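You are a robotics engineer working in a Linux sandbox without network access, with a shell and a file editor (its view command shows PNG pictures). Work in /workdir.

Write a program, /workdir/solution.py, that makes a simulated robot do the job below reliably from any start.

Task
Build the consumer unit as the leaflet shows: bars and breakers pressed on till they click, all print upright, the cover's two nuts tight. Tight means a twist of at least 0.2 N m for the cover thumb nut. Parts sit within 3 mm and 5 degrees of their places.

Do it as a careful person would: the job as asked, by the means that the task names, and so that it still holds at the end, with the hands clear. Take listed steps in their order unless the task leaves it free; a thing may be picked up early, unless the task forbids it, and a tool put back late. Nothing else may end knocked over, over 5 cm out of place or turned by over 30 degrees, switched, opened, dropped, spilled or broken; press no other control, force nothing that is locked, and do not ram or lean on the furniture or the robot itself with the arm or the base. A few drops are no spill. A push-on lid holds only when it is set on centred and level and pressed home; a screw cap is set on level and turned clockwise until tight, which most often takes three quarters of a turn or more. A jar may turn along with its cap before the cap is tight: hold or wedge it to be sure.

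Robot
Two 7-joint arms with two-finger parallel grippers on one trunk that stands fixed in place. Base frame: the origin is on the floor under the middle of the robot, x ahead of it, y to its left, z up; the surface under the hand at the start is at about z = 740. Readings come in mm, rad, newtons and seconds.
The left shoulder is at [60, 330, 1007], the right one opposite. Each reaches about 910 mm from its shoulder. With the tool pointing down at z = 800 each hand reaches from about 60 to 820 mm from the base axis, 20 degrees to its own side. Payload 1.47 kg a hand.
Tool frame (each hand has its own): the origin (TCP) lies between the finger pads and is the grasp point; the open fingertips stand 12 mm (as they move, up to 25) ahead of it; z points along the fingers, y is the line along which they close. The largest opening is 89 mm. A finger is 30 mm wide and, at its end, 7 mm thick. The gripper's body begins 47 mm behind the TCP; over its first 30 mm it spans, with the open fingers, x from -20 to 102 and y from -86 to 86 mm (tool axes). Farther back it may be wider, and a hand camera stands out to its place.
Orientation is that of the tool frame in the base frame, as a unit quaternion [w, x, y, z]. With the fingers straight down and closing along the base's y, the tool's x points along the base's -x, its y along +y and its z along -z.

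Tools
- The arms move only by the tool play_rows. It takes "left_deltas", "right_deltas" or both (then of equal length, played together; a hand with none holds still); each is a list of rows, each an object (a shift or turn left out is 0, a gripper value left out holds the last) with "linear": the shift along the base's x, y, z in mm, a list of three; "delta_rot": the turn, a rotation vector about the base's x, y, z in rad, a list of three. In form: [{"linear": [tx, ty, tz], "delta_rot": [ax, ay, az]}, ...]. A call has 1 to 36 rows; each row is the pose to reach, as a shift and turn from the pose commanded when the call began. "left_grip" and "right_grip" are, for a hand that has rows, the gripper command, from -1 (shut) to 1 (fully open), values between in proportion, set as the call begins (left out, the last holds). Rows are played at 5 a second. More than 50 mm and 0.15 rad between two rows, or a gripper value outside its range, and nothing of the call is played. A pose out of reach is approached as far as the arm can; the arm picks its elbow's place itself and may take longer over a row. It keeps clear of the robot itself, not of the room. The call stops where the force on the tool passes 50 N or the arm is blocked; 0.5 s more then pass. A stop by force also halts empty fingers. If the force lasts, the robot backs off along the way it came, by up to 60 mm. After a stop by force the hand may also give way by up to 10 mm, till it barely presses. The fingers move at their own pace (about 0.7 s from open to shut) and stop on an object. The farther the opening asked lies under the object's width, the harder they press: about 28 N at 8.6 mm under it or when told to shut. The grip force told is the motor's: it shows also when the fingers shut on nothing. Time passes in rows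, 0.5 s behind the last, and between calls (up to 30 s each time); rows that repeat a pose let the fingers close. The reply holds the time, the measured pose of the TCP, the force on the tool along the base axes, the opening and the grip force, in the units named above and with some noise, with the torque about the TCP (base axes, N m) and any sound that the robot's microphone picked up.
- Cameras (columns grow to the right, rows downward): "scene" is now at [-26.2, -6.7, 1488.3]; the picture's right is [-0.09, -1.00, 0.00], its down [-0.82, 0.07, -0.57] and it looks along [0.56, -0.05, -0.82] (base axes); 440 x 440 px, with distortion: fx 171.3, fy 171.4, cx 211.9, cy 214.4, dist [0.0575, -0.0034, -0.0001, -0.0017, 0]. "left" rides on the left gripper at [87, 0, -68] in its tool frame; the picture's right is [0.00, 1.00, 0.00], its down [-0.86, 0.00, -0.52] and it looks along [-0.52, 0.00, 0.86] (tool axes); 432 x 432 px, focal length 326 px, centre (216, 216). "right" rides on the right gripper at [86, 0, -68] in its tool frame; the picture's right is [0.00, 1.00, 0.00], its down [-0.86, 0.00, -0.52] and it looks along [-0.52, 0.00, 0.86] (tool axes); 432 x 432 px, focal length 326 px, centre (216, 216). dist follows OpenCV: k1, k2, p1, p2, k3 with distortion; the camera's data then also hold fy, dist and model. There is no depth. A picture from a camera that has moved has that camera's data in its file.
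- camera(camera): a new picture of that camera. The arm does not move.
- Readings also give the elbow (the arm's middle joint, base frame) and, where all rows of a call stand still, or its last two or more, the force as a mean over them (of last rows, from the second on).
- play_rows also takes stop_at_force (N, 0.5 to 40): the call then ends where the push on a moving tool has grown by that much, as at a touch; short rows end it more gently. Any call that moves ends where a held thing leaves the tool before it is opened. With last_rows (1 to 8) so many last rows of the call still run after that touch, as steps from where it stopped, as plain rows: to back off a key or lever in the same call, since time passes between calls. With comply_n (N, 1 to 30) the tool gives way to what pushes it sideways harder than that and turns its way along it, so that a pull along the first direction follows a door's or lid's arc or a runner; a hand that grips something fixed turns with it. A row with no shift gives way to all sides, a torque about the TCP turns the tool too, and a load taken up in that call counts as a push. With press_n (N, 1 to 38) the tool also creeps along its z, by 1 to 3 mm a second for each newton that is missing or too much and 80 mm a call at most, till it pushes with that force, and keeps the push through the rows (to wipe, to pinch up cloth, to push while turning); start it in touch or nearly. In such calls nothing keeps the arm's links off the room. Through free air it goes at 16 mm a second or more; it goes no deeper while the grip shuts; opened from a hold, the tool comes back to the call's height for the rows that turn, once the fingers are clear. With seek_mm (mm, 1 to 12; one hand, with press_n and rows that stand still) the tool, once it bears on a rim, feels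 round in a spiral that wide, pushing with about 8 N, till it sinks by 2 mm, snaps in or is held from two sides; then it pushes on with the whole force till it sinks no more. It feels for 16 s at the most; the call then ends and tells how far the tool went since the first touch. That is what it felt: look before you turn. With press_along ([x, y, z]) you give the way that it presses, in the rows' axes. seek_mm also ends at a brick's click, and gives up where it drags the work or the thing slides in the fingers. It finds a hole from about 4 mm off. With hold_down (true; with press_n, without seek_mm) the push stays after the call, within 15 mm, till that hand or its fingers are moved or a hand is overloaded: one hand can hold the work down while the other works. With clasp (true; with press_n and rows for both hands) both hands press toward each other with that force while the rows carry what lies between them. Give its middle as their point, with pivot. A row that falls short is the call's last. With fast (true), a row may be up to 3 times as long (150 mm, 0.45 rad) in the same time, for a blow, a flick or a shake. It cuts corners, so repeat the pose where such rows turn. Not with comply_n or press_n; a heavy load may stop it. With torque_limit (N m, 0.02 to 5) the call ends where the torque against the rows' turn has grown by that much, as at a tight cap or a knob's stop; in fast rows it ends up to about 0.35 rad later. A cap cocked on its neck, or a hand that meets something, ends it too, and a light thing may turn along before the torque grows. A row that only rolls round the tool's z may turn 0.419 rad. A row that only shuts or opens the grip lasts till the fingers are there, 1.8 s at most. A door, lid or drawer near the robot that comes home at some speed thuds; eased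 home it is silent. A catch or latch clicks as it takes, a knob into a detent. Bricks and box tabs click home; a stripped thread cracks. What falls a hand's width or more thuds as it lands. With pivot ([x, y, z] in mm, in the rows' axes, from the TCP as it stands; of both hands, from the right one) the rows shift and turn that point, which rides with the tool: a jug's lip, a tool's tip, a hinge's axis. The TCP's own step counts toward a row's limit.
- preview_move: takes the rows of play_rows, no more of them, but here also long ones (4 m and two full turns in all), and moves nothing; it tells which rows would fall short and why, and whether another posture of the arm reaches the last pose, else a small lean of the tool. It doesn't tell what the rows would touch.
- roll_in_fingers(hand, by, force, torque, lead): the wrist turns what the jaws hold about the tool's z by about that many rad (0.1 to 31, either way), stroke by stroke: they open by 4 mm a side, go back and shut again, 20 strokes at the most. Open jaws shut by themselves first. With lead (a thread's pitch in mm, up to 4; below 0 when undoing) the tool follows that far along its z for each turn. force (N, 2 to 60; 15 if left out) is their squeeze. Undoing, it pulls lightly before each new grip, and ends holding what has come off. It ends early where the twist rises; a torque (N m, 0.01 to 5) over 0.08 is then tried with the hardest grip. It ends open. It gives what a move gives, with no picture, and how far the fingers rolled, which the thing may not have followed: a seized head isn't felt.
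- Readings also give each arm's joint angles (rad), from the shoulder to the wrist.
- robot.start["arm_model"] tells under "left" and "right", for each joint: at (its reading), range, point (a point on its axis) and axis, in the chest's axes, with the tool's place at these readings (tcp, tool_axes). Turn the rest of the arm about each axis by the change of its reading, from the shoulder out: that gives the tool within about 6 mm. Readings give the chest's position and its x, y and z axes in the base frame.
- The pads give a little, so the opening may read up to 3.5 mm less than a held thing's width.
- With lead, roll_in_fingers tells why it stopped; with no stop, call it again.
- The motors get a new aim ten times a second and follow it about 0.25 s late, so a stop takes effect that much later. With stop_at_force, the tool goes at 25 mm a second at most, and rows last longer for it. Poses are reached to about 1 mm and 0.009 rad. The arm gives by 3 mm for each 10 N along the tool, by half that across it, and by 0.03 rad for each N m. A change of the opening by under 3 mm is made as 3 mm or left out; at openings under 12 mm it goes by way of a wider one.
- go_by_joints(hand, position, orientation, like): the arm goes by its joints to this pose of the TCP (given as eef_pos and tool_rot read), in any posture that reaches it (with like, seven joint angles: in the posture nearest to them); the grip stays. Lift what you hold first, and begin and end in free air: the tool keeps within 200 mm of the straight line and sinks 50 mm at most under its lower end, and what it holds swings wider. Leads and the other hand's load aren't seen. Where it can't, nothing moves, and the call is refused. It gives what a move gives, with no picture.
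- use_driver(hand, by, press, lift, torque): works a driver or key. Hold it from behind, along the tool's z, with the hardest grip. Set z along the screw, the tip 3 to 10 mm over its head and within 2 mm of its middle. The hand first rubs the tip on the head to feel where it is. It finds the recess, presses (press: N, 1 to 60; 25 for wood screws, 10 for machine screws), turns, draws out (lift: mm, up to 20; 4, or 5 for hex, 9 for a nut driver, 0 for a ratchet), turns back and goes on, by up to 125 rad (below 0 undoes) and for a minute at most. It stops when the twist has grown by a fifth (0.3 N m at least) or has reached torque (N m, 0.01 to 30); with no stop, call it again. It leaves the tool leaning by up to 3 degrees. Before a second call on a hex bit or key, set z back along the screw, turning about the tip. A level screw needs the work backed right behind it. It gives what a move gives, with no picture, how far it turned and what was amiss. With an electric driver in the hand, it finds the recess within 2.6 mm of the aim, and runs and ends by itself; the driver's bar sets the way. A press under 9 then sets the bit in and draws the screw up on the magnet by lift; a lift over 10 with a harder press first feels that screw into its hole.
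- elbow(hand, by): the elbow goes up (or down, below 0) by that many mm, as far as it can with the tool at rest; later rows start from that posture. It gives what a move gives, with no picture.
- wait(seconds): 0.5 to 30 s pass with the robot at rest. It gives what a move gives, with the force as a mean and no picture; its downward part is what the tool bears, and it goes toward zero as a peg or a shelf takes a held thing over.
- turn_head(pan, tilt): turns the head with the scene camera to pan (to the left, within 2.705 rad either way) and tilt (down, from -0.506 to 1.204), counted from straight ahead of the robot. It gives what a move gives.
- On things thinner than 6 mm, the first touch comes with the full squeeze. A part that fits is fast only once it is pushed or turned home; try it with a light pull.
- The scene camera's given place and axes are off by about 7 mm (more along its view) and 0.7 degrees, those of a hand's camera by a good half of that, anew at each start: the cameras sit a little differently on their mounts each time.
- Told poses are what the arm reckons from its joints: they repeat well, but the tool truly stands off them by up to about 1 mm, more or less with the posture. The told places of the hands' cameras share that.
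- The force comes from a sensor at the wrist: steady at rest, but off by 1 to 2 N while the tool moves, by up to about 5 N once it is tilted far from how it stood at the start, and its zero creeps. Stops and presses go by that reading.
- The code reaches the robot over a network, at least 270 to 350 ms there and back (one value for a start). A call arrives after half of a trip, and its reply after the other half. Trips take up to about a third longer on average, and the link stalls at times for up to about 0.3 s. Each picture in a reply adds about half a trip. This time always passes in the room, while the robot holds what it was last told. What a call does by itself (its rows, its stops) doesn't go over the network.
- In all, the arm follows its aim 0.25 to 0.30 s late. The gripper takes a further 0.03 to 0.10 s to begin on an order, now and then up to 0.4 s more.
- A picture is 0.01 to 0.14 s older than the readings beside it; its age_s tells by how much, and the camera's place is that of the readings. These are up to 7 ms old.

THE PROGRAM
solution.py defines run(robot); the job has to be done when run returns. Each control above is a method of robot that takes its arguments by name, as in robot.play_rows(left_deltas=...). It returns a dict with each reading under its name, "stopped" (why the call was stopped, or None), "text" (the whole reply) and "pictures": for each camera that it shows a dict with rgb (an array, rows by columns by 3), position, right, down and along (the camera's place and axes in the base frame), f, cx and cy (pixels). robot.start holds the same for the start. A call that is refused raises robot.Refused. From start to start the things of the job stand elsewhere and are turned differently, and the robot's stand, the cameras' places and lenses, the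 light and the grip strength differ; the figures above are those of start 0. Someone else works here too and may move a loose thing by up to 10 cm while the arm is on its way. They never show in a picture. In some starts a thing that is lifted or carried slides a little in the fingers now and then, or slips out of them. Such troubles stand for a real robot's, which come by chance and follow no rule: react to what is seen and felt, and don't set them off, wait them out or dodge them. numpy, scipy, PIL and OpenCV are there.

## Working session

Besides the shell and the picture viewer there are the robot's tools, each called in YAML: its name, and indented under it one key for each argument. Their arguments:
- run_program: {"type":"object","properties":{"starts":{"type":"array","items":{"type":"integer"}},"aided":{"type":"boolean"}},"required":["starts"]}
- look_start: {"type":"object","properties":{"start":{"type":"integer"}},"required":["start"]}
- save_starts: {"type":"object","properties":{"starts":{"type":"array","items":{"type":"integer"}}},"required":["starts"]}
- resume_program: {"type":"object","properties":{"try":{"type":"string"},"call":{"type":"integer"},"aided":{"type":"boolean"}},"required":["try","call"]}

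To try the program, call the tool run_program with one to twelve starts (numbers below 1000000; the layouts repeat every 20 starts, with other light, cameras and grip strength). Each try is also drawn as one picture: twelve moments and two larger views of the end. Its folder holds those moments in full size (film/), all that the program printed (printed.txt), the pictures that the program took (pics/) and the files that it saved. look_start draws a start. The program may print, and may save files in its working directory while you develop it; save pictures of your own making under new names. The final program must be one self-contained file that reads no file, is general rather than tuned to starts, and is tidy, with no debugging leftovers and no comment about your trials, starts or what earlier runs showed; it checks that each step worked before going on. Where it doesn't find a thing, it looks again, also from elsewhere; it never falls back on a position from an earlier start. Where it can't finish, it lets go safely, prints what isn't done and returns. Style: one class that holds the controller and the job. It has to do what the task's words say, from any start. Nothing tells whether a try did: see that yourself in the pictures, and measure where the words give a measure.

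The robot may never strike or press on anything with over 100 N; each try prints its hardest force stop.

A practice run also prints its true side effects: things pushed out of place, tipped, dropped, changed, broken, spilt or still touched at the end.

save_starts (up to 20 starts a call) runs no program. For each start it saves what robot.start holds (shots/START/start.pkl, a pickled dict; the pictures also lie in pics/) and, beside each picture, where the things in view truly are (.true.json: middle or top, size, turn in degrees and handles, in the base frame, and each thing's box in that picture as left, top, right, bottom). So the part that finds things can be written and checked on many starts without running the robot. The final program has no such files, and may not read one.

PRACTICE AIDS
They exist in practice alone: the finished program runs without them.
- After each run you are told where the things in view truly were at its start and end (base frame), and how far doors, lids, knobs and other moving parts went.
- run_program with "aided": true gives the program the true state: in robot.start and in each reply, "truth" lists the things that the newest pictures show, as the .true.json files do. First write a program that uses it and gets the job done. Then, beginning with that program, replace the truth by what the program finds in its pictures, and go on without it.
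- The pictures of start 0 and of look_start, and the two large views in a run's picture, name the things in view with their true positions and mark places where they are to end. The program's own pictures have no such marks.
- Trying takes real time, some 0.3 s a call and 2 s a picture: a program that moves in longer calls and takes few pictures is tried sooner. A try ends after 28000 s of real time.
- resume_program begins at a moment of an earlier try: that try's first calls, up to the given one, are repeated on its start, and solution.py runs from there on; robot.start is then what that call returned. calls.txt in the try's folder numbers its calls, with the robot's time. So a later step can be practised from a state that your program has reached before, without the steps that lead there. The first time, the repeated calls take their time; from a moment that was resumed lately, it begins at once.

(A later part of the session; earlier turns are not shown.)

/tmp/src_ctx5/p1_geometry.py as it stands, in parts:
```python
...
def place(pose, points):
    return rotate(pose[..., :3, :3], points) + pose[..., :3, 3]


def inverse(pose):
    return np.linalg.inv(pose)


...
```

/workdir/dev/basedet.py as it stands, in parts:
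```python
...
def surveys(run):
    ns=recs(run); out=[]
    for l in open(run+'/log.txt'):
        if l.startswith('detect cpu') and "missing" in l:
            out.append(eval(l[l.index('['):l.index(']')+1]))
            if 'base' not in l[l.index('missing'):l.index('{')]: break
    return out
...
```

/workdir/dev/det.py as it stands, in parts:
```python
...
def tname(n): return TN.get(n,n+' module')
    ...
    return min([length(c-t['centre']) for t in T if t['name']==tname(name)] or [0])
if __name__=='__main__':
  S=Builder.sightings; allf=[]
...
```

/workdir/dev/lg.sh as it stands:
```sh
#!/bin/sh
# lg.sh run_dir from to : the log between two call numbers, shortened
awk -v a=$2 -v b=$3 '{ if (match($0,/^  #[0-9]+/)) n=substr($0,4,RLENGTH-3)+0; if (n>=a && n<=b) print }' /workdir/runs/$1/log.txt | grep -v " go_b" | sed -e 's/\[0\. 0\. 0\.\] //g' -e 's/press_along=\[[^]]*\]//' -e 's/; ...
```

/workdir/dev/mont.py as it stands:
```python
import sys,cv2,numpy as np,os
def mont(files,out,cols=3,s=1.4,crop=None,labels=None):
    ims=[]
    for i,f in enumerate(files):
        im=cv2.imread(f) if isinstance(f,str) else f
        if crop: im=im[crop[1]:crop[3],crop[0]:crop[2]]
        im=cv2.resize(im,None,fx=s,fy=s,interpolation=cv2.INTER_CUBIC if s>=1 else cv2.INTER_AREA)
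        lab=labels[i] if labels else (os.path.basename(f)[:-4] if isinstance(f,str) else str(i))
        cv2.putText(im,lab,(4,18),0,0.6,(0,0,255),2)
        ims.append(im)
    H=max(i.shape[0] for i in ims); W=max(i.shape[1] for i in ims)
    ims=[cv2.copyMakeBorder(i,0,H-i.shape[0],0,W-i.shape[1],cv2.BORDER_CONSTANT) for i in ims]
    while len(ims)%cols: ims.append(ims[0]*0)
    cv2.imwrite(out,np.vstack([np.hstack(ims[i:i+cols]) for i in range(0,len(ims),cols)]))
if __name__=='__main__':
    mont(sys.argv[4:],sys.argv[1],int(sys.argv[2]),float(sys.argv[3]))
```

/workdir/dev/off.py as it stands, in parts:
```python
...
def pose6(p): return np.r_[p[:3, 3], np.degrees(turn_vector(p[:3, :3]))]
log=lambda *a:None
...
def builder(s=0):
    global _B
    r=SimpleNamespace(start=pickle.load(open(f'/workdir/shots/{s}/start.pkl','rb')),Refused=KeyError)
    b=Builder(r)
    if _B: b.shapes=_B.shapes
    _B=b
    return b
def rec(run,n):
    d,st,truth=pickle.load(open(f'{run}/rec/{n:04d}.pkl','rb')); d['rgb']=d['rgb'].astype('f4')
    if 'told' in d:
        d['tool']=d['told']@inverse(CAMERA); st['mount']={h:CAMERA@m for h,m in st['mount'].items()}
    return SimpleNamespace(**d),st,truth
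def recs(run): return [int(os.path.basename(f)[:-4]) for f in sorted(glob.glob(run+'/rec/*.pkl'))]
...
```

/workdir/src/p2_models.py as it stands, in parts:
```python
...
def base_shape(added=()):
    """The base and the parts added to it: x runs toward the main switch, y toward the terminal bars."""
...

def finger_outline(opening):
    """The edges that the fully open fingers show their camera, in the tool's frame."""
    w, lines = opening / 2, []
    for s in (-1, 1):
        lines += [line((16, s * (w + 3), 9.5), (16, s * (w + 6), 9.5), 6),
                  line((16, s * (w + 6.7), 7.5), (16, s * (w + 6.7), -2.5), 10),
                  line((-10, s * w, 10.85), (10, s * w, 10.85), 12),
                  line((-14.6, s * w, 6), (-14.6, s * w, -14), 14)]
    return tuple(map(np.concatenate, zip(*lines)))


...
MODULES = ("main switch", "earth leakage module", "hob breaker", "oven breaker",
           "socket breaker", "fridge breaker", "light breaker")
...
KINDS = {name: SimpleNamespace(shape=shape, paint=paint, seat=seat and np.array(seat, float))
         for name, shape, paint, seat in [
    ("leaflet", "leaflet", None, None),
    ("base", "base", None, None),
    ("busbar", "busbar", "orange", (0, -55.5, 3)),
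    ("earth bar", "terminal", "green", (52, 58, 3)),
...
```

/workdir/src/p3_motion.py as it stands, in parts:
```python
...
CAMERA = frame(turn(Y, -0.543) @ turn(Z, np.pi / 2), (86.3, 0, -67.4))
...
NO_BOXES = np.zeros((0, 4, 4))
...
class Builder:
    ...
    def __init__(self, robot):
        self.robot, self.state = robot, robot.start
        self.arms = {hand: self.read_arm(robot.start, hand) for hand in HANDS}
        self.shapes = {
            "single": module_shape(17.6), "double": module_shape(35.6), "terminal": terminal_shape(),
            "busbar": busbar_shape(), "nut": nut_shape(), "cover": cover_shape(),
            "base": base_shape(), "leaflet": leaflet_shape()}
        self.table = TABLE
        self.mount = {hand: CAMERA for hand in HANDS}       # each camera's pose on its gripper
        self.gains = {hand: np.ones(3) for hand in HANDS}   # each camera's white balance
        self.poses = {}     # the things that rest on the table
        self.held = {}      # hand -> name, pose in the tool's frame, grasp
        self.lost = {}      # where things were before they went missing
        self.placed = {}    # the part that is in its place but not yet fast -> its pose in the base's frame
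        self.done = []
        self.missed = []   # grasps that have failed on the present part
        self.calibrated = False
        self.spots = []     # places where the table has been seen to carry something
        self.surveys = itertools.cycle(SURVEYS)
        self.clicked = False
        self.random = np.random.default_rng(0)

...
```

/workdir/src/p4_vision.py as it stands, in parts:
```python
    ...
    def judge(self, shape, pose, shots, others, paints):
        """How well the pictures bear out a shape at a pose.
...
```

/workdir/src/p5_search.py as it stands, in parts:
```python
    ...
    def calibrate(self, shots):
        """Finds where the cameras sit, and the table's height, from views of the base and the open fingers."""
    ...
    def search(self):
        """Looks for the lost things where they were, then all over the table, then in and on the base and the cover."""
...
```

```bash
cd /workdir && cat > dev/cal2.py <<'EOF'
from off import *
import inspect
b=builder()
def load(run):
    L=open(run+'/log.txt').read().split('\n')
    i=[k for k,l in enumerate(L) if l.startswith('calibrated')][0]
    j=[k for k,l in enumerate(L[:i]) if l.startswith('== explore')][-1]
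    ns=[int(l.split()[0][1:]) for l in L[j:i] if ' shot ' in l]
    R=[rec(run,k) for k in ns]
    return R
def reset(R):
    b.__dict__.update(pickle.loads(pickle.dumps(R[-1][1])))
    b.shapes['base']=base_shape()
def report(shots):
    fits=[b.judge(b.shapes['base'],b.poses['base'],[s],NO_BOXES,[]) for s in shots]
    return 'table %.2f L %s R %s'%(b.table,pose6(inverse(CAMERA)@b.mount['left']),pose6(inverse(CAMERA)@b.mount['right']))+' '+' '.join('%s%.0f'%(s.hand[0],100*f[1]) for s,f in zip(shots,fits) if f[0]>.5)
if __name__=='__main__':
  FO=finger_outline
  for run in sys.argv[1:]:
    R=load(run); shots=[r[0] for r in R]
    reset(R); finger_outline=FO; b.calibrate.__func__.__globals__['finger_outline']=FO; b.calibrate(shots); print(run[-7:],'with   ',report(shots))
    reset(R); b.calibrate.__func__.__globals__['finger_outline']=lambda w:(np.array([[0,0,-3000.]]),np.array([[1.,0,0]])); 
    try: b.calibrate(shots); print(run[-7:],'without',report(shots))
    except Exception as e: print(e)
EOF
cd dev && python cal2.py ../runs/021_start6[0146] ../runs/021_start7[027]
```

```text
start60 with    table 739.77 L [ 0.97  1.95  8.23  0.29 -0.04 -0.2 ] R [ 4.58  3.84 -0.44  0.38 -0.04  0.07] l75 r81 r85 r70 r87 r84 r83 l34 l48 l61 l74
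start60 without table 740.04 L [ 1.47  1.6   8.85  0.34 -0.13  0.09] R [ 4.47  3.47 -1.13  0.31 -0.02  0.16] l73 r85 r86 r69 r85 r84 r84 l48 l66 l61 l65
start61 with    table 739.49 L [-2.59 -1.1  -8.87 -0.16  0.23 -0.23] R [-0.83  0.15  3.09  0.65 -0.08 -0.6 ] l84 r82 r83 r83 r84 r80 r80 l88 l83 l83 l82
start61 without table 739.77 L [-2.29 -0.87 -9.55 -0.12  0.16 -0.23] R [-0.64 -0.29  2.81  0.57 -0.11 -0.64] l84 r83 r85 r84 r84 r84 r81 l89 l82 l85 l84
start64 with    table 738.87 L [-3.86  4.8  -4.39  0.05  0.23  0.19] R [-1.85 -2.6  -2.73  0.2   0.59 -0.35] l84 l84 r76 r86 r74 r83 l85 l69 l70 l61
start64 without table 739.26 L [-2.61  4.68 -5.14  0.03  0.04  0.21] R [-1.97 -3.05 -3.4   0.13  0.61 -0.33] l84 l84 r80 r86 r81 r84 l82 l66 l66 l70
start66 with    table 739.50 L [-3.88  1.06 -5.02 -0.05  0.24  0.5 ] R [ 3.63 -0.86 10.75 -0.19  0.14 -0.18] l84 r74 r73 r68 r71 r74 l81 l80 l81 l86
start66 without table 740.32 L [-3.32  1.18 -6.19  0.    0.16  0.52] R [ 3.34 -0.91  9.39 -0.14  0.17 -0.31] l84 r75 r84 r72 r71 r77 l86 l84 l81 l86
start70 with    table 739.82 L [-0.54  0.59  8.28  0.24 -0.05  0.37] R [ 2.15  5.04  1.51 -0.38  0.53  0.15] l87 r82 r82 r86 r85 r85 r79 l87 l75 l87 l67
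start70 without table 740.31 L [-0.22  0.58  7.42  0.23 -0.12  0.32] R [ 2.67  4.91  0.69 -0.37  0.44  0.18] l89 r85 r84 r88 r84 r87 r79 l87 l86 l83 l81
start72 with    table 739.54 L [-0.86  3.77 10.78  0.25  0.42  0.26] R [ 1.99 -2.87 -1.35  0.66  0.01 -0.01] r81 r84 r83 r84 r78 r78 l86 l80 l72 l87
start72 without table 740.48 L [-0.52  3.03  9.7   0.11  0.38  0.23] R [ 1.78 -3.18 -3.05  0.62  0.05  0.05] r82 r85 r86 r84 r87 r89 l87 l89 l85 l86
start77 with    table 739.87 L [ 3.49 -1.3  -4.54 -0.01 -0.43  0.27] R [ 2.19  5.08 -4.03 -0.01 -0.03 -0.31] l80 r84 r85 r87 r88 r83 r85 l90 l87 l82 l90
start77 without table 740.07 L [ 3.86 -0.83 -5.11  0.07 -0.49  0.25] R [ 2.32  5.58 -4.36  0.07 -0.05 -0.3 ] l83 r86 r87 r88 r87 r86 r88 l90 l83 l87 l90
```

```bash
cd /workdir && cat dev/seats.py; cat dev/hist.py; cd dev; python seats.py 021 "main|leak" | cut -c1-220
```

```text
"""seats.py run-prefix [filter]: one line for each seating of a module"""
from off import *
import re
b=builder()
def vec(s): return np.array(s.replace(',',' ').split(),float)
for run in sorted(glob.glob('/workdir/runs/%s*'%sys.argv[1])):
    L=open(run+'/log.txt').read().split('\n'); ns=recs(run)
    for i,l in enumerate(L):
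        if not l.startswith(' -- seat'): continue
        name=re.search(r"\['(.*)'\]",L[i-1]).group(1); h=l.split()[-1]
        if len(sys.argv)>2 and not re.search(sys.argv[2],name): continue
        j=next(k for k in range(i+1,len(L)) if L[k].startswith(('==','TROUBLE'))); seg=L[i:j]
        pu=[x for x in seg if 'press_n=10' in x]
        if not pu: continue
        n=int(pu[0].split()[0][1:]); shot,st,_=rec(run,max(k for k in ns if k<n)); held=st['held'][h]; B=st['poses']['base']
        def rel(x):
            p=vec(re.search(r'-> \[(.*?)\]',x).group(1)); return place(inverse(B),p+shot.tool[:3,:3]@held.pose[:3,3])-KINDS[name].seat
        F=lambda x:B[:3,:3].T@vec(re.search(r'F \[(.*?)\]',x).group(1))
        t=[x for x in seg if 'stop_at_force=4' in x][0]
        m=next((x for x in L[j:j+12] if 'measure '+name in x),'')
        print(run[-2:],n,name[:6],h[0],'w%.0f'%held.grasp.widths[0],'touch',rel(t).round(1),'push',len(pu),rel(pu[-1]).round(1),F(pu[-1]).round(0),'=>',*m.split('score')[-1].replace('share','').replace('moved','').split()[:1],re.sub(' +',' ',m.split('moved')[-1]))
import sys; sys.path.insert(0,'/workdir/dev')
from off import *
run='/workdir/runs/'+sys.argv[1]; last=None
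for n in recs(run):
    if n<int(sys.argv[3]): continue
    for t in rec(run,n)[2]:
        if sys.argv[2] in t['name']:
            k=(t['centre'],t['yaw'],t['tilt'])
            if k!=last: print(n,k); last=k
60 356 main s r w45 touch [-0.9 -0.4  4.8] push 1 [-1.5 -0.2  2.2] [ 1. -2.  7.] => 0.739  [-0.96 -0.56 1.77 -1.01 2.08 0.11]
60 424 earth  r w80 touch [0.1 0.7 9.6] push 1 [-0.3  0.4  4.3] [-0. -2.  5.] => 0.237  [-1.06 0.88 1.33 0.31 2.68 -0.4 ]
60 466 earth  r w80 touch [-0.1 -0.8  6.2] push 1 [-0.5 -0.4  4.1] [ 1. -3.  6.] => 0.685  [-1.76 -1.05 4.41 0.44 1.52 0.46]
61 255 main s r w45 touch [ 0.5 -0.7  4.9] push 1 [ 0.5 -0.6  3.9] [-2. -1.  8.] => 0.211  [-5.33 -0.01 -0.03 -0.2 7.3 0.15]
61 299 main s l w80 touch [-0.5 -0.1 18.4] push 1 [-0.5 -0.2  4.4] [-2.  1.  2.] => 0.174  [-3.1 -1.17 0.9 -1.78 3.12 1.24]
61 408 main s r w80 touch [0.3 0.2 5.4] push 1 [-0.4 -0.   4.1] [-2. -0.  6.] => 0.133  [-2.34 -0.11 -3.86 0.21 -0.9 -1.96]
61 448 main s r w80 touch [ 0.1 -0.2  5.4] push 1 [-0.2  0.1  4.1] [-2. -0.  6.] => 0.162  [-0.58 -1.72 -2.57 -1.41 -2.59 -0.92]
61 491 main s r w80 touch [ 0.2 -0.4  5.7] push 1 [ 0.1 -0.3  3.9] [-2. -1.  6.] => 0.175  [-5.24 -0.95 0.39 -1.29 4.82 1.96]
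61 535 main s r w80 touch [ 0.2 -0.6 18.4] push 2 [-2.2 -0.5 -0.3] [-1.  0.  7.] => 0.682  [-2.97 -0.69 -1.49 -0.88 -0.81 0.42]
61 678 main s r w80 touch [-0.2 -0.3  6.1] push 1 [ 0.  -0.4  4.1] [-1. -1.  6.] => 0.675  [-0.94 -0.47 3.91 -0.15 3.3 0.59]
61 745 earth  r w80 touch [-0.  -0.4  5.2] push 1 [-0.  -0.5  3.7] [-2. -1.  7.] => 0.364  [ 1.09 -0.06 1.21 1.25 0.42 -0.47]
63 304 main s l w45 touch [ 0.8 -0.6  2.9] push 1 [ 0.8 -0.5  2.9] [-2. -2.  7.] => 0.718  [-2.13 -0.39 2.77 0.06 6.83 0.25]
63 375 earth  l w80 touch [ 0.1  0.8 24.8] push 1 [-0.1  0.5  3.8] [-1. -1.  0.] => 0.233  [ 0.2 0.44 2.25 -0.24 1.36 -0.26]
63 419 earth  r w80 touch [-0.4  0.3  9.2] push 1 [-1.2  0.5 -1.2] [-2. -2.  3.] => 0.697  [-2.75 -1.2 -1. -1.4 0.44 0.55]
64 352 main s l w45 touch [ 0.  -0.4  5.5] push 1 [ 0.3 -0.1  3.5] [-2. -2.  7.] => 0.674  [-0.41 -0.54 3.06 -1.11 1.51 0.52]
64 419 earth  l w45 touch [ 0.5 -0.3  3.8] push 1 [ 0.3 -0.2  3.3] [-1. -2.  8.] => 0.330  [ 1.44 -0.33 2.4 -0.47 0.68 0.2 ]
64 511 earth  r w80 touch [-1.   0.1  3.9] push 1 [-1.2  0.6  2.7] [ 1. -1.  6.] => 0.717  [-0.74 -0.96 2.8 -1.25 0.88 1.14]
66 334 main s r w80 touch [-0.5 -0.2  4.2] push 1 [-0.8  0.1  2.5] [ 0. -3.  8.] => 0.682  [-1.16 -0.58 1.39 -0.42 0.02 0.2 ]
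66 398 earth  l w80 touch [0.9 0.1 6.7] push 1 [0.8 0.5 5.2] [-2. -1.  8.] => 0.753  [ 0.45 -0.44 1.79 -1.04 -0.43 -0.35]
70 274 main s r w45 touch [-0.5  0.   6.2] push 1 [-0.9  0.4  3.7] [ 0. -2.  6.] => 0.716  [-0.92 -0.15 4.04 0.47 3.24 -0.09]
70 343 earth  l w80 touch [-0.1  0.2 13.9] push 1 [-0.4 -0.5  3.5] [-4. -0.  5.] => 0.214  [-0.36 -0.11 2.28 0. 2.45 0.08]
70 389 earth  l w80 touch [-0.  -0.8  6.5] push 1 [-0.  -1.   3.9] [-2. -1.  5.] => 0.721  [-0.64 -0.97 4.66 -0.22 1.44 0.25]
71 276 main s r w45 touch [-0.3 -0.4  4.3] push 1 [-0.1  0.2  3.4] [ 0. -2.  6.] => 0.210  [-5.11 -0.38 0.87 -0.3 7.01 -0.09]
71 318 main s r w80 touch [-0.3  0.5  5. ] push 1 [-0.5  0.9  3.5] [-1. -2.  6.] => 0.669  [-0.03 -0.12 2.26 -0.28 -0.15 0.11]
71 382 earth  r w80 touch [ 0.1 -0.1  5. ] push 1 [-0.7  0.4  3.6] [-1. -2.  8.] => 0.208  [ 0.69 1.47 0.78 1.35 0.73 -0.79]
71 426 earth  r w80 touch [-0.3  0.4  4.7] push 1 [-0.6  0.3  3.4] [-0. -2.  7.] => 0.222  [ 1.84 -2.12 3.95 -2.16 0.94 0.47]
71 470 earth  r w80 touch [-0.2  0.5  5. ] push 1 [-0.4  0.4  3. ] [-1. -3.  6.] => 0.725  [-0.8 -1.01 4.04 -0.09 0.83 0.06]
72 293 main s r w80 touch [-0.7 -0.8  4.5] push 1 [-1.  -0.7  3.5] [-0. -2.  8.] => 0.738  [-0.75 -0.54 2.64 0.4 -0.34 0.32]
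72 364 earth  r w45 touch [-0.1 -0.6  4.9] push 1 [-0.7  0.5  3.5] [-1. -2.  6.] => 0.226  [0.57 0.68 0.32 0.36 0.63 0.01]
72 407 earth  r w80 touch [-0.1  1.3 19.9] push 1 [-0.3  0.7  4.8] [-1.  0. -0.] => 0.086  [-0.27 3.16 -1.88 4.85 0.37 -2.4 ]
72 471 earth  r w45 touch [-0.1  0.1  4.9] push 1 [-0.6  0.4  3.1] [-1. -2.  6.] => 0.224  [ 0.62 2.93 0.26 2.6 0.55 -1.29]
72 511 earth  r w80 touch [-0.6 -0.5  3.6] push 1 [-0.6 -0.   2.4] [ 0. -1.  6.] => 0.709  [-2.08 -0.94 3.5 -0.64 1.98 0.32]
75 355 main s r w45 touch [-0.4 -0.6  3.7] push 1 [-0.6 -0.5  2.3] [ 1. -3.  7.] => 0.717  [-0.93 -0.38 1.39 0.08 0.09 -0.17]
75 419 earth  r w80 touch [-0.8 -1.2  5.6] push 1 [-1.  -0.8  3.8] [ 0. -2.  6.] => 0.554  [-3.79 -0.82 4.26 -0.39 5.8 0.48]
77 350 main s r w45 touch [-0.1  0.   2.4] push 1 [-0.1  0.6  1.2] [-1. -3.  8.] => 0.782  [-0.55 -0.54 1.39 -0.89 1.03 0.28]
77 414 earth  r w45 touch [0.4 0.1 5.9] push 1 [0.1 0.3 3.5] [-0. -3.  6.] => 0.268  [ 0.91 -0.15 1.05 -0.66 0.59 0.34]
77 457 earth  l w80 touch [-0.9  0.   5.1] push 1 [-0.6  0.2  4. ] [-0. -3.  6.] => 0.739  [-0.97 -0.84 4.06 -0.43 1.19 -0.13]
79 325 main s l w80 touch [-0.  -0.1  3.9] push 1 [-0.5 -0.   2.3] [ 1. -2.  6.] => 0.724  [-0.4 -0.32 1.27 -0.6 0.36 -0.62]
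79 389 earth  r w45 touch [ 0.1 -1.  21.1] push 1 [-0.7 -0.6  4. ] [-1.  0.  1.] => 0.325  [-2.47 -0.9 2.93 -1.13 -0.27 -1.44]
79 566 earth  l w80 touch [-0.6  0.4 24. ] push 1 [-1.7 -0.4  4.1] [-0. -1.  0.] => 0.492  [-0.4 -0.84 3.95 0.41 2.48 -0.74]
```

```bash
cd /workdir/dev; python seats.py 021 "breaker" | cut -c1-220 | head -45; W=200 ./lg.sh 021_start71 265 320
```

```text
60 534 hob br r w45 touch [-0.6  0.6 12.7] push 1 [-1.2  1.6  4. ] [-1. -1.  5.] => 0.530  [ 0.37 0.03 1.95 -0.33 1.5 -0.22]
60 604 oven b r w45 touch [-0.1  0.   3.7] push 1 [-0.8  1.2  3.3] [-1. -1.  7.] => 0.716  [-1.35 -0.94 0.23 -2.12 -0.59 1.08]
60 672 socket l w45 touch [1.1 0.7 8.5] push 1 [0.1 0.3 3.3] [-3. -0.  6.] => 0.713  [-0.73 0.41 2.77 -0.82 0.82 0.88]
60 768 fridge l w45 touch [0.8 0.6 4. ] push 1 [0.1 0.7 2.7] [-3. -1.  6.] => 0.414  [ 1.44 -0.86 0.89 -2.26 0.54 0.83]
60 836 light  l w45 touch [-0.3  1.7 15.2] push 1 [-1.   1.4  1.6] [-2. -1.  4.] => 0.730  [-0.91 0.68 2.96 -1.25 1.57 0.7 ]
61 818 hob br r w45 touch [-1.3 -0.1  7.6] push 1 [-1.   0.6  4.8] [-2. -1.  5.] => 0.510  [ 0.19 -1.49 -0.01 -2.04 0.15 0.77]
61 886 oven b l w45 touch [-0.4  0.3  5. ] push 1 [-1.6 -0.5  1.9] [-3.  1.  6.] => 0.670  [-1.28 -1.54 1.16 -1.5 -0.37 1.03]
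61 953 socket l w45 touch [ 0.3 -0.2  4.9] push 1 [ 0.3 -0.8  3.5] [-2.  2.  7.] => 0.407  [-2.54 -0.01 2.33 -0.07 3.76 3.17]
61 1019 fridge r w45 touch [-0.7  0.5 22.6] push 1 [-1.1  0.8  4.8] [-0. -0.  1.] => 0.384  [ 0.97 0.49 3.68 -0.07 2.53 -0.04]
61 1090 light  l w45 touch [-0.  -1.3  4.4] push 1 [-0.7 -1.5  3. ] [-1.  2.  7.] => 0.423  [-4.01 -2.12 3.22 -1.75 6.42 2.12]
63 518 hob br r w45 touch [ 0.1  1.1 18.9] push 1 [-0.7 -0.  -0.7] [-0. -2.  1.] => 0.602  [-2.53 -2.23 -4.89 -2.22 -1.18 1.61]
63 568 oven b r w45 touch [-0.4  0.4  4. ] push 1 [-0.3  0.9  3.3] [ 1. -2.  8.] => 0.716  [-0.79 0.18 2.24 -0.97 -0.14 0.89]
63 639 socket r w45 touch [-0.5  0.1  4.4] push 1 [-1.3  0.5  3.6] [-1. -2.  7.] => 0.465  [-5.81 0.32 3.3 -0.07 7.38 0.82]
63 727 fridge r w45 touch [-0.2  0.1  5.8] push 1 [-1.   0.6  3.3] [-1. -2.  7.] => 0.703  [-0.71 0.49 3.16 -0.43 0.16 0.88]
63 797 light  r w45 touch [-0.4  0.7  4.2] push 1 [-0.8  0.9  3.9] [ 0. -2.  7.] => 0.467  [-5.21 0.36 3.41 -0.81 6.16 0.36]
64 580 hob br r w45 touch [0.1 0.4 8.2] push 1 [-0.8  1.4  2.4] [-1. -0.  6.] => 0.697  [-2.32 -1.42 -0.97 -2.36 0.04 1.18]
64 650 oven b r w45 touch [ 0.   1.1 20. ] push 1 [-1.1  1.   3.3] [-0. -0.  3.] => 0.748  [-0.97 0.15 2.44 -0.14 0.75 1.01]
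64 717 socket l w45 touch [0.4 0.6 3.9] push 1 [0.3 0.9 3.7] [-1. -1.  8.] => 0.739  [ 0.63 1.23 2.91 -0.37 -0.15 -0.32]
64 785 fridge r w45 touch [-0.8  1.8 11.5] push 1 [-1.7  1.5  2.8] [-1. -0.  5.] => 0.477  [-1.86 0.67 2.85 -0.26 4.36 -1.58]
64 848 light  l w45 touch [-0.2  0.6  3.7] push 1 [-0.2  0.8  2.9] [-1. -1.  7.] => 0.747  [-0.46 0.01 2.34 -0.89 0.09 1.05]
66 463 hob br r w45 touch [0.4 0.  6.1] push 1 [-0.9  1.1  3.1] [-2. -1.  7.] => 0.479  [-0.03 -1.32 -0.64 -2.19 0.15 0.97]
66 512 oven b l w80 touch [-0.1  0.5  6.2] push 1 [-0.4  1.1  4. ] [-3. -0.  6.] => 0.500  [-6.1 0.07 4.06 -0.55 8. -0.11]
66 581 socket r w45 touch [-0.8  1.6  4.6] push 1 [-1.5  2.5  4.3] [-2. -1.  7.] => 0.635  [-1.13 -0.54 0.67 -3.01 -0.45 1.11]
66 675 fridge l w45 touch [0.3 1.1 6.1] push 1 [-0.6  1.5  3.2] [-4. -0.  6.] => 0.544  [-2.87 -0.06 3.68 -1.35 3.12 1.39]
66 744 light  l w45 touch [-0.1  0.9  5.2] push 1 [-0.2  1.2  3.3] [-3. -1.  7.] => 0.764  [-0.59 0.42 2.65 -0.93 -0.09 0.9 ]
70 457 hob br l w45 touch [-0.1 -0.4  4.9] push 1 [-0.5 -0.3  3.3] [-4. -0.  6.] => 0.484  [ 1.88 0.17 2.74 -0.09 0.71 -0.25]
70 526 oven b l w45 touch [-0.5 -0.3  5.8] push 1 [-0.1  0.7  3.5] [-3. -0.  6.] => 0.440  [-4.57 0.29 2.84 -0.22 6.37 -2.5 ]
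70 583 socket r w80 touch [ 0.1 -0.2  5.8] push 1 [0.  0.6 3.1] [-0. -1.  7.] => 0.752  [ 0.76 0.76 1.77 -0.38 -0.2 -0.46]
70 651 fridge l w45 touch [ 0.2  0.5 15.4] push 1 [0.1 0.6 1.9] [-4. -1.  4.] => 0.722  [-0.25 -0.39 2.11 -1.17 -0.34 0.7 ]
70 715 light  r w45 touch [-0.4  0.8  4.7] push 1 [-0.6  1.5  3.8] [ 1. -1.  7.] => 0.745  [ 0.44 0.33 3.46 -1.25 -0.09 -0.33]
71 537 hob br r w45 touch [-0.5 -0.6  8.5] push 1 [-1.1  0.5  2.4] [-2. -0.  6.] => 0.436  [-6.26 0.57 3.68 0.58 8.01 -0.46]
71 605 oven b r w45 touch [-0.4  0.6  5.2] push 1 [-0.8  0.9  3. ] [-2. -0.  7.] => 0.475  [-7.18 -0.12 3.46 -0.36 8.58 -0.69]
71 669 socket l w45 touch [-0.8  0.2  3.3] push 1 [-0.9  0.2  2.7] [-4. -1.  7.] => 0.725  [-0.49 -0.08 2.34 -0.86 -0.87 0.82]
71 736 fridge r w45 touch [-0.4 -0.6  5.5] push 1 [-0.8  0.9  3.8] [-2. -0.  7.] => 0.437  [ 1.84 -1.87 1.32 -2.59 -0.2 1.41]
71 828 light  l w45 touch [-0.2  0.3 24.1] push 1 [-0.7  1.   2.2] [-2. -1.  1.] => 0.756  [-0.1 0.23 2.7 -1.32 0.26 0.58]
72 579 hob br r w45 touch [ 0.3  0.9 17.7] push 1 [-0.3  0.9  2.4] [-1. -0.  3.] => 0.692  [-2.29 -0.91 -0.2 -0.75 0.75 1.12]
72 645 oven b l w45 touch [-0.9  1.3  3.2] push 1 [-0.6  1.5  2.7] [-4. -1.  7.] => 0.503  [-4.88 0.95 2.44 0.01 6.47 0.15]
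72 712 socket r w45 touch [-0.3  1.4  3.9] push 1 [-1.3  1.1  2.7] [-1. -0.  7.] => 0.437  [ 0.89 -1.26 -0.11 -1.42 0.35 0.55]
72 783 fridge r w45 touch [0.  0.4 5.1] push 1 [-0.7  1.2  3.1] [-2. -1.  7.] => 0.456  [ 1.95 -0.54 3.07 -1.49 0.99 0.42]
72 852 light  l w45 touch [-0.8  0.7  2.9] push 1 [-1.2  1.1  2.5] [-4. -1.  7.] => 0.467  [-5.85 0.63 2.26 -0.32 7.09 0.54]
75 485 hob br r w45 touch [-0.3  0.6 15.8] push 1 [-1.4  1.1  3.3] [-1. -1.  3.] => 0.553  [ 0.43 -0.96 -0.04 -2.31 0.04 1.31]
75 550 oven b l w45 touch [0.1 0.  6.2] push 1 [-0.2  0.9  3.4] [-3. -2.  7.] => 0.475  [-7.01 0.49 3.8 -0.79 8.59 -0.61]
75 617 socket r w45 touch [-0.5 -0.6 17.4] push 1 [-1.1  0.4  3.3] [-2. -0.  3.] => 0.512  [-5.89 0.21 3.3 -0.5 7.61 -0.12]
75 683 fridge l w45 touch [0.5 0.4 3.8] push 1 [0.7 1.3 2.7] [-2. -1.  8.] => 0.704  [ 0.46 0.51 1.98 -1.89 0.06 -0.29]
75 753 light  r w80 touch [0.9 0.8 6.8] push 1 [0.4 1.3 3.9] [2. 0. 6.] => 0.711  [ 0.31 0.83 3.26 -0.63 -0.73 -0.29]
 #266 shot right
 track main switch edges 0.9
 measure base 1 score 0.839 share 0.459 moved [-0.3 0.21 -0.1 -0. 0. 0.03]
 #267 t489 r play 12x [ 0.1 0.2 -59.3] [ 0.001 0.001 -0.002] stop_at_force=7 -> [560.5, -223.1, 841.7] F [0.5, 0.3, -1.8] T [-0.02, 0.08, -0.01] w 45.2
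 #269 shot right
 track main switch edges 0.9
 measure base 1 score 0.801 share 0.330 moved [-0.44 0.31 -0.06 -0. 0. 0.03]
 #270 t492 r play 2x [ 0.7 -2.6 -0.3] [ 0.001 0.001 -0.001] -> [561.1, -226.0, 841.1] F [0.4, 0.5, -2.0] T [-0.04, 0.06, -0.02] w 45.2
 #271 t493 r play 2x [0.2 0.3 0.4] [ 0. 0.001 -0.001] -> [561.4, -225.9, 842.0] F [0.3, 0.3, -2.2] T [-0.02, 0.04, -0.01] w 45.2
 #272 t494 r play 2x [-0.1 0.2 -0.3] [ 0.002 -0. 0.007] -> [561.2, -226.0, 841.1] F [0.3, 0.4, -1.9] T [-0.04, 0.05, -0.01] w 45.2
 #273 t496 r play 2x [0.1 0.3 0.4] [ 0.001 -0.001 -0.001] -> [561.5, -224.8, 841.5] F [0.4, 0.4, -2.2] T [-0.04, 0.06, -0.01] w 45.2
 #274 t497 r play 2x [-0.1 -0.7 0.1] [ 0. 0.001 -0.001] -> [561.2, -226.1, 842.0] F [0.5, 0.3, -2.1] T [-0.01, 0.07, -0.01] w 45.2
 #275 t500 r play 10x [ 0.1 0.4 -27.4] [-0.007 0.001 -0.001] stop_at_force=4 -> [560.6, -226.0, 820.8] F [0.5, -0.1, -2.4] T [0.03, 0.07, -0.01] w 45.200 STOP10 touch
 #276 t502 r play 6x press_n=10 comply_n=1.5 -> [561.2, -226.0, 819.9] F [-1.56, -0.49, 5.65] T [-0.08, 0.15, 0.0] w 45.2
 #277 t504 r play 6x press_n=1 comply_n=1.5 -> [560.7, -225.9, 820.1] F [2.59, 0.02, 1.09] T [-0.09, 0.05, 0.02] w 45.2
 #278 t506 r play 1x right_grip=0.12 -> [560.6, -225.8, 820.2] F [0.61, 0.3, -0.34] T [-0.03, 0.05, -0.01] w 49.8
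 #279 t508 r play 6x [ 0. 0. 84.2] -> [559.5, -226.6, 902.4] F [0.5, 0.1, -0.1] T [0.01, 0.07, -0.01] w 49.8
== fasten @279 main switch []
 #281 t510 r play 1x right_grip=0.12 -> [564.6, -225.6, 870.4] F [0.39, 0.32, -0.06] T [-0.05, 0.05, -0.01] w 49.8
 #283 shot right
 measure base 1 score 0.805 share 0.588 moved [ 0.39 -0.3 -0.12 0. -0. 0.01]
 measure main switch 1 score 0.210 share 0.915 moved [-5.11 -0.38 0.87 -0.3 7.01 -0.09]
TROUBLE advance it does not stand in its place
== search @283 []
 -- look_for main switch
 #284 t514 r play 1x right_grip=1.0 -> [564.7, -225.6, 870.4] F [0.38, 0.3, -0.04] T [0.0, 0.04, -0.01] w 88.5
 #287 shot right
 #290 shot right
 #294 shot right
 measure base 1 score 0.793 share 1.000 moved [ 0.35 0.04 -0.03 0. -0. 0.09]
 measure leaflet 1 score 0.915 share 0.373 moved [ 9.23 1.61 0. 0. -0. 0.06]
detect cpu 0.306 [287, 290, 294] missing ['main switch'] {}
 measure main switch 1 score 0.314 share 1.000 moved [-3.95 0.11 2.32 0.09 3.66 -0.25]
 tumbled 333 [np.float64(0.65), np.float64(0.65), np.float64(0.48), np.float64(0.42), np.float64(0.38), np.float64(0.36), np.float64(0.26), np.float64(0.25)] [ 560.96 -227.3 752.35 -11.53 -13.52 -73.3
== pick @294 main switch []
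 plan right w 80.000 lean 16.569 tip [ 0. 0. 28.1] cpu 0.6
 #295 t546 r play 1x right_grip=1.0 -> [561.1, -109.2, 950.1] F [0.55, 1.3, 3.03] T [0.22, 0.02, -0.05] w 88.5
 #298 shot right
 measure base 1 score 0.818 share 0.719 moved [-0.11 0.21 -0.12 0. 0. -0.08]
 measure main switch 1 score 0.699 share 1.000 moved [-0.46 0.67 -1.36 0.93 -0.8 0.12]
 #299 t551 r play 1x [-1.7 -0.9 -9.1] [-0.005 -0.017 0.009] -> [551.4, -194.3, 859.5] F [0.3, 0.5, 1.0] T [-0.01, 0.06, -0.03] w 88.5
 #300 t555 r play 14x [ 6.6 -20.1 -66.3] [-0.003 0. -0.001] stop_at_force=7 -> [558.5, -215.1, 793.0] F [0.5, 0.7, 1.2] T [-0.03, 0.07, -0.03] w 88.5
 #301 t557 r play 1x right_grip=-1.0 -> [558.3, -214.9, 792.8] F [0.21, 0.58, 1.49] T [-0.04, 0.04, -0.05] w 80.2
 #303 shot right
 gripped off [-0.25 0. -1.44 0. -0.03 0. ] traced 140
 #304 t563 r play 19x [ 0. 0. 92.] stop_at_force=9 -> [558.5, -214.2, 885.1] F [0.7, 0.7, -0.9] T [-0.03, 0.11, -0.06] w 80.2
 #306 shot right
 track main switch edges 0.9
== pass_on @306 right ['main switch']
 -- seat right
 #309 shot right
 track main switch edges 0.8
 measure base 1 score 0.835 share 0.396 moved [-0.08 -0.25 -0.06 -0. 0. 0.04]
 #310 t572 r play 12x [ -0.4 0.4 -59.4] [ 0.003 -0.003 0.004] stop_at_force=7 -> [560.6, -224.0, 814.9] F [0.5, 0.3, -2.2] T [-0.02, 0.05, -0.02] w 80.2
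 #312 shot right
 track main switch edges 0.7
 measure base 1 score 0.765 share 0.234 moved [-0.06 0.23 -0.01 0. 0. -0.11]
 #313 t576 r play 2x [ 0.9 -3.2 0. ] [-0.004 0.005 -0.003] -> [561.1, -227.3, 815.4] F [0.8, 0.5, -1.9] T [-0.04, 0.11, -0.01] w 80.2
 #314 t577 r play 2x [ 0.3 0. -0.1] [ 0.002 -0.004 -0.003] -> [561.8, -227.6, 814.8] F [0.6, 0.5, -1.8] T [-0.04, 0.08, -0.01] w 80.2
 #315 t578 r play 2x [-0.2 0.3 0.4] [0.004 0.003 0.003] -> [561.5, -226.3, 815.6] F [0.5, 0.5, -2.0] T [-0.04, 0.07, -0.02] w 80.2
 #316 t580 r play 2x [ 0. -0.8 -0.2] [-0.004 -0.002 -0. ] -> [561.3, -227.6, 815.3] F [0.5, 0.3, -1.9] T [-0.02, 0.08, -0.01] w 80.2
 #317 t582 r play 9x [ 0.2 0.3 -27. ] [-0.005 0.001 -0. ] stop_at_force=4 -> [561.7, -227.0, 795.3] F [0.9, 0.8, -2.1] T [-0.04, 0.08, -0.01] w 80.200 STOP9 touch
 #318 t584 r play 6x press_n=10 comply_n=1.5 -> [562.0, -226.7, 793.8] F [-1.8, 0.2, 6.05] T [0.03, 0.05, -0.03] w 80.2
 #319 t586 r play 6x press_n=1 comply_n=1.5 -> [562.0, -226.7, 793.8] F [2.44, 0.98, 1.15] T [-0.05, 0.18, 0.0] w 80.2
 #320 t588 r play 1x right_grip=0.91 -> [561.0, -226.9, 792.0] F [0.6, 0.38, 0.81] T [-0.03, 0.11, -0.02] w 85.5
```

```bash
cd /workdir/dev; cat > tilts.py <<'EOF'
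"""tilts.py prefix: truth of each module at the first inspection after it was let go"""
from off import *
from det import tname
import re
for run in sorted(glob.glob('/workdir/runs/%s*'%sys.argv[1])):
    L=open(run+'/log.txt').read().split('\n'); ns=recs(run)
    for i,l in enumerate(L):
        m=re.match(r'== fasten @(\d+) (.*) \[',l)
        if not m or m.group(2) not in MODULES: continue
        if len(sys.argv)>2 and not re.search(sys.argv[2],m.group(2)): continue
        n=min([k for k in ns if k>int(m.group(1))] or [0])
        if not n: continue
        shot,st,truth=rec(run,n); B=st['poses']['base']; name=m.group(2)
        t=[t for t in truth if t['name']==tname(name)]
        if not t: continue
        t=t[0]; c=place(inverse(B),np.array(t['centre']))-KINDS[name].seat-(0,0,35)
        ms=next((x for x in L[i:i+12] if 'measure '+name in x),'')
        j=next((k for k in range(i+1,len(L)) if L[k].startswith('==')),len(L))
        res=[x.strip()[:40] for x in L[i:j] if x.startswith(('    pressed','TROUBLE'))]
        print(run[-2:],n,name[:6],c.round(1),'tilt',t['tilt'],'score',ms.split('score')[-1][:6],res)
EOF
python tilts.py 021 | cut -c1-170 | awk 'NR<=100'
```

```text
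60 363 main s [ 1.5 -0.5  3.6] tilt 2 score  0.739 ['pressed 18 True height -0.223']
60 431 earth  [-11.7   0.4   4.6] tilt 21 score  0.237 ['TROUBLE advance it does not stand in its']
60 473 earth  [ 0.4 -1.7  5.6] tilt 2 score  0.685 ['pressed 30 True height -0.346']
60 541 hob br [0.7 0.1 5.5] tilt 2 score  0.530 ['pressed 30 True height -0.061']
60 611 oven b [0.5 1.2 3.6] tilt 0 score  0.716 ['pressed 22 True height -0.220']
60 679 socket [-0.3  0.8  3.7] tilt 1 score  0.713 ['pressed 26 True height -0.216']
60 775 fridge [-1.6  1.8  4.7] tilt 1 score  0.414 ['pressed 30 True height -0.637']
60 843 light  [0.3 1.4 4.7] tilt 1 score  0.730 ['pressed 34 True height -0.392']
61 262 main s [-10.2   0.1   3.6] tilt 17 score  0.211 ['TROUBLE advance it does not stand in its']
61 306 main s [-12.4   0.1   4.8] tilt 21 score  0.174 ['TROUBLE advance it does not stand in its']
61 415 main s [-11.9  -0.    4.7] tilt 21 score  0.133 ['TROUBLE advance it does not stand in its']
61 455 main s [-12.3   0.2   4.7] tilt 21 score  0.162 ['TROUBLE advance it does not stand in its']
61 498 main s [-12.1  -0.2   4.6] tilt 20 score  0.175 ['TROUBLE advance it does not stand in its']
61 544 main s [-2.3 -0.3 -0.3] tilt 0 score  0.682 ['pressed 38 False height 0.060', 'TROUBLE advance it does not click']
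61 597 main s [-2.8 -0.2 -0.3] tilt 0 score  0.693 ['pressed 38 False height 0.226', 'TROUBLE advance it does not click']
61 623 main s [-3.3 -0.3 -0.3] tilt 0 score  0.693 ['pressed 38 False height -0.073', 'TROUBLE advance it does not stand in its']
61 685 main s [ 2.  -0.5  5.7] tilt 4 score  0.675 ['pressed 30 True height -0.149']
61 752 earth  [-6.2 -0.3  3.7] tilt 12 score  0.364 ['pressed 38 True height 0.454']
61 825 hob br [-0.5  0.7  5.7] tilt 1 score  0.510 ['pressed 30 True height 0.004']
61 893 oven b [-0.6 -0.9  2.8] tilt 1 score  0.670 ['pressed 18 True height -0.547']
61 960 socket [ 0.  -0.2  5.7] tilt 1 score  0.407 ['pressed 26 True height -0.472']
61 1026 fridge [-0.1  0.5  6.7] tilt 1 score  0.384 ['pressed 34 True height -0.131']
61 1097 light  [-0.1 -0.9  4.7] tilt 0 score  0.423 ['pressed 38 True height -0.491']
63 311 main s [ 3.7 -0.2  4. ] tilt 7 score  0.718 ['pressed 30 True height 0.087']
63 382 earth  [-11.1   0.6   5.1] tilt 20 score  0.233 ['TROUBLE advance it does not stand in its']
63 426 earth  [-1.4 -0.3  0. ] tilt 0 score  0.697 ['pressed 38 False height -0.429', 'TROUBLE advance it does not click']
63 452 earth  [-1.6 -0.2  0. ] tilt 0 score  0.676 ['pressed 38 False height 0.402']
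63 525 hob br [ 0.7 -0.1  1.1] tilt 1 score  0.602 []
63 575 oven b [0.9 1.2 4.1] tilt 1 score  0.716 ['pressed 26 True height 0.210']
63 646 socket [ 0.8 -0.2  5. ] tilt 2 score  0.465 ['pressed 34 True height -0.061']
63 734 fridge [0.7 0.7 5.1] tilt 1 score  0.703 ['pressed 38 True height 0.143']
63 804 light  [0.5 0.8 5.1] tilt 1 score  0.467 ['pressed 26 True height 0.188']
64 359 main s [ 1.  -0.3  5.4] tilt 1 score  0.674 ['pressed 26 True height 0.120']
64 426 earth  [-7.   0.   4.4] tilt 13 score  0.330 ['pressed 38 False height 3.821', 'TROUBLE advance it does not click']
64 452 earth  [-8.5 -1.3  4.3] tilt 13 score  0.320 ['pressed 38 False height 0.032', 'TROUBLE advance it does not stand in its']
64 518 earth  [0.5 0.7 5.3] tilt 1 score  0.717 ['pressed 22 True height -0.190']
64 587 hob br [-0.3  0.9  4.4] tilt 0 score  0.697 ['pressed 30 True height -0.082']
64 657 oven b [1.1 0.9 5.5] tilt 2 score  0.748 ['pressed 38 True height -0.305']
64 724 socket [-0.7  1.1  5.3] tilt 1 score  0.739 ['pressed 30 True height -0.265']
64 792 fridge [-0.2  1.7  5.4] tilt 2 score  0.477 ['pressed 26 True height -0.543']
64 855 light  [0.2 0.  4.4] tilt 1 score  0.747 ['pressed 22 True height 0.111']
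66 341 main s [-0.2 -0.6  2.7] tilt 1 score  0.682 ['pressed 14 True height 0.547']
66 405 earth  [-0.5 -0.   3.7] tilt 0 score  0.753 ['pressed 18 True height -0.269']
66 470 hob br [-0.3  0.4  4.7] tilt 1 score  0.479 ['pressed 30 True height -0.451']
66 519 oven b [0.2 0.4 5.8] tilt 1 score  0.500 ['pressed 30 True height -0.506']
66 588 socket [-0.7  1.1  3.8] tilt 1 score  0.635 ['pressed 34 True height 0.453']
66 682 fridge [0.3 0.3 4.8] tilt 0 score  0.544 ['pressed 34 True height -0.604']
66 751 light  [-0.   0.9  4.8] tilt 1 score  0.764 ['pressed 26 True height -0.234']
70 283 main s [ 1.9 -0.1  5.4] tilt 3 score  0.716 ['pressed 26 True height -0.007']
70 350 earth  [-10.8  -0.2   4.4] tilt 21 score  0.214 ['TROUBLE advance it does not stand in its']
70 396 earth  [ 0.9 -1.7  5.4] tilt 2 score  0.721 ['pressed 26 True height -0.338']
70 464 hob br [-0.4  0.5  4.5] tilt 2 score  0.484 ['pressed 30 True height -0.284']
70 533 oven b [-0.6  0.6  4.5] tilt 1 score  0.440 ['pressed 38 True height -0.506']
70 590 socket [-0.4  1.2  3.3] tilt 0 score  0.752 ['pressed 26 True height -0.697']
70 658 fridge [-0.  -0.2  3.4] tilt 0 score  0.722 ['pressed 14 True height -0.356']
70 722 light  [-0.4  1.3  4.5] tilt 0 score  0.745 ['pressed 34 True height -0.621']
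71 283 main s [-8.8 -0.1  3.6] tilt 17 score  0.210 ['TROUBLE advance it does not stand in its']
71 325 main s [1.1 0.3 4.6] tilt 1 score  0.669 ['pressed 22 True height -0.238']
71 389 earth  [-11.    0.5   4.6] tilt 20 score  0.208 ['TROUBLE advance it does not stand in its']
71 433 earth  [-11.8   0.2   4.6] tilt 21 score  0.222 ['TROUBLE advance it does not stand in its']
71 477 earth  [ 0.5 -0.4  5.5] tilt 2 score  0.725 ['pressed 26 True height -0.724']
71 544 hob br [ 0.5 -0.   4.7] tilt 2 score  0.436 ['pressed 26 True height -0.247']
71 612 oven b [-0.5 -0.   4.6] tilt 2 score  0.475 ['pressed 30 True height -0.695']
71 676 socket [-0.   0.2  3.6] tilt 1 score  0.725 ['pressed 22 True height -0.634']
71 743 fridge [-0.6  1.1  5.7] tilt 1 score  0.437 ['pressed 34 True height -0.154']
71 835 light  [0.8 1.  3.5] tilt 1 score  0.756 ['pressed 26 True height -0.433']
72 300 main s [ 0.4 -0.4  4.8] tilt 2 score  0.738 ['pressed 30 True height -1.190']
72 371 earth  [-11.4   0.8   4.9] tilt 20 score  0.226 ['TROUBLE advance it does not stand in its']
72 414 earth  [-48.3   1.1 -12.2] tilt 90 score  0.086 ['TROUBLE advance it does not stand in its']
72 478 earth  [-10.5   0.3   4.9] tilt 20 score  0.224 ['TROUBLE advance it does not stand in its']
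72 518 earth  [ 0.7 -0.2  5.8] tilt 2 score  0.709 ['pressed 26 True height -1.033']
72 586 hob br [1.3 0.9 4.9] tilt 2 score  0.692 ['pressed 26 True height -1.049']
72 652 oven b [-0.   0.7  3.7] tilt 0 score  0.503 ['pressed 26 True height -0.523']
72 719 socket [0.1 1.  4.9] tilt 2 score  0.437 ['pressed 34 True height -0.445']
72 790 fridge [-0.   1.8  6.8] tilt 1 score  0.456 ['pressed 30 True height -0.805']
72 859 light  [-0.4  0.8  3.7] tilt 1 score  0.467 ['pressed 26 True height -0.648']
75 362 main s [ 0.7 -0.1  2.7] tilt 0 score  0.717 ['pressed 18 True height -0.254']
75 426 earth  [ 0.9 -0.6  5.7] tilt 1 score  0.554 ['pressed 22 True height -0.225']
75 492 hob br [-0.3  1.8  3.6] tilt 2 score  0.553 ['pressed 22 True height -0.093']
75 557 oven b [0.7 1.4 4.8] tilt 1 score  0.475 ['pressed 30 True height -0.563']
75 624 socket [0.5 0.5 3.7] tilt 1 score  0.512 ['pressed 26 True height -0.377']
75 690 fridge [-0.3  1.9  2.8] tilt 1 score  0.704 ['pressed 26 True height -0.320']
75 760 light  [0.  1.1 4.7] tilt 1 score  0.711 ['pressed 30 True height -0.300']
77 357 main s [ 0.8 -0.   3.4] tilt 1 score  0.782 ['pressed 18 True height -0.560']
77 421 earth  [-11.1  -0.1   4.3] tilt 20 score  0.268 ['TROUBLE advance it does not stand in its']
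77 464 earth  [ 1.  -0.4  5.3] tilt 1 score  0.739 ['pressed 30 True height -0.706']
77 531 hob br [1.4 1.  6.4] tilt 0 score  0.513 ['pressed 22 True height -0.744']
77 621 oven b [-1.1  1.6  4.4] tilt 1 score  0.789 ['pressed 26 True height -0.559']
77 690 socket [-1.   0.4  5.4] tilt 2 score  0.451 ['pressed 30 True height -0.333']
77 740 fridge [0.4 1.  3.4] tilt 0 score  0.771 ['pressed 22 True height -0.595']
79 332 main s [-1.8 -0.4  3.6] tilt 0 score  0.724 ['pressed 18 True height -0.623']
79 396 earth  [-11.5  -0.1   3.6] tilt 16 score  0.325 ['pressed 38 False height -1.006', 'TROUBLE advance it does not click']
79 422 earth  [-17.1  -0.4  -0.2] tilt 0 score  0.356 ['pressed 38 False height -0.932', 'TROUBLE advance it does not click']
79 448 earth  [-17.8  -0.3  -0.3] tilt 0 score  0.331 ['pressed 38 False height -0.953', 'TROUBLE advance it does not click']
79 501 earth  [-17.6  -0.2  -0.5] tilt 0 score  0.311 ['pressed 38 False height -1.190', 'TROUBLE advance it does not click']
79 528 earth  [-18.1  -0.7  -0.4] tilt 0 score  0.292 ['TROUBLE advance it does not stand in its']
79 573 earth  [-0.7 -1.1  5.6] tilt 2 score  0.492 ['pressed 14 True height -0.324']
79 636 hob br [-1.2  0.4  6.7] tilt 1 score  0.728 ['pressed 38 True height -0.325']
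```

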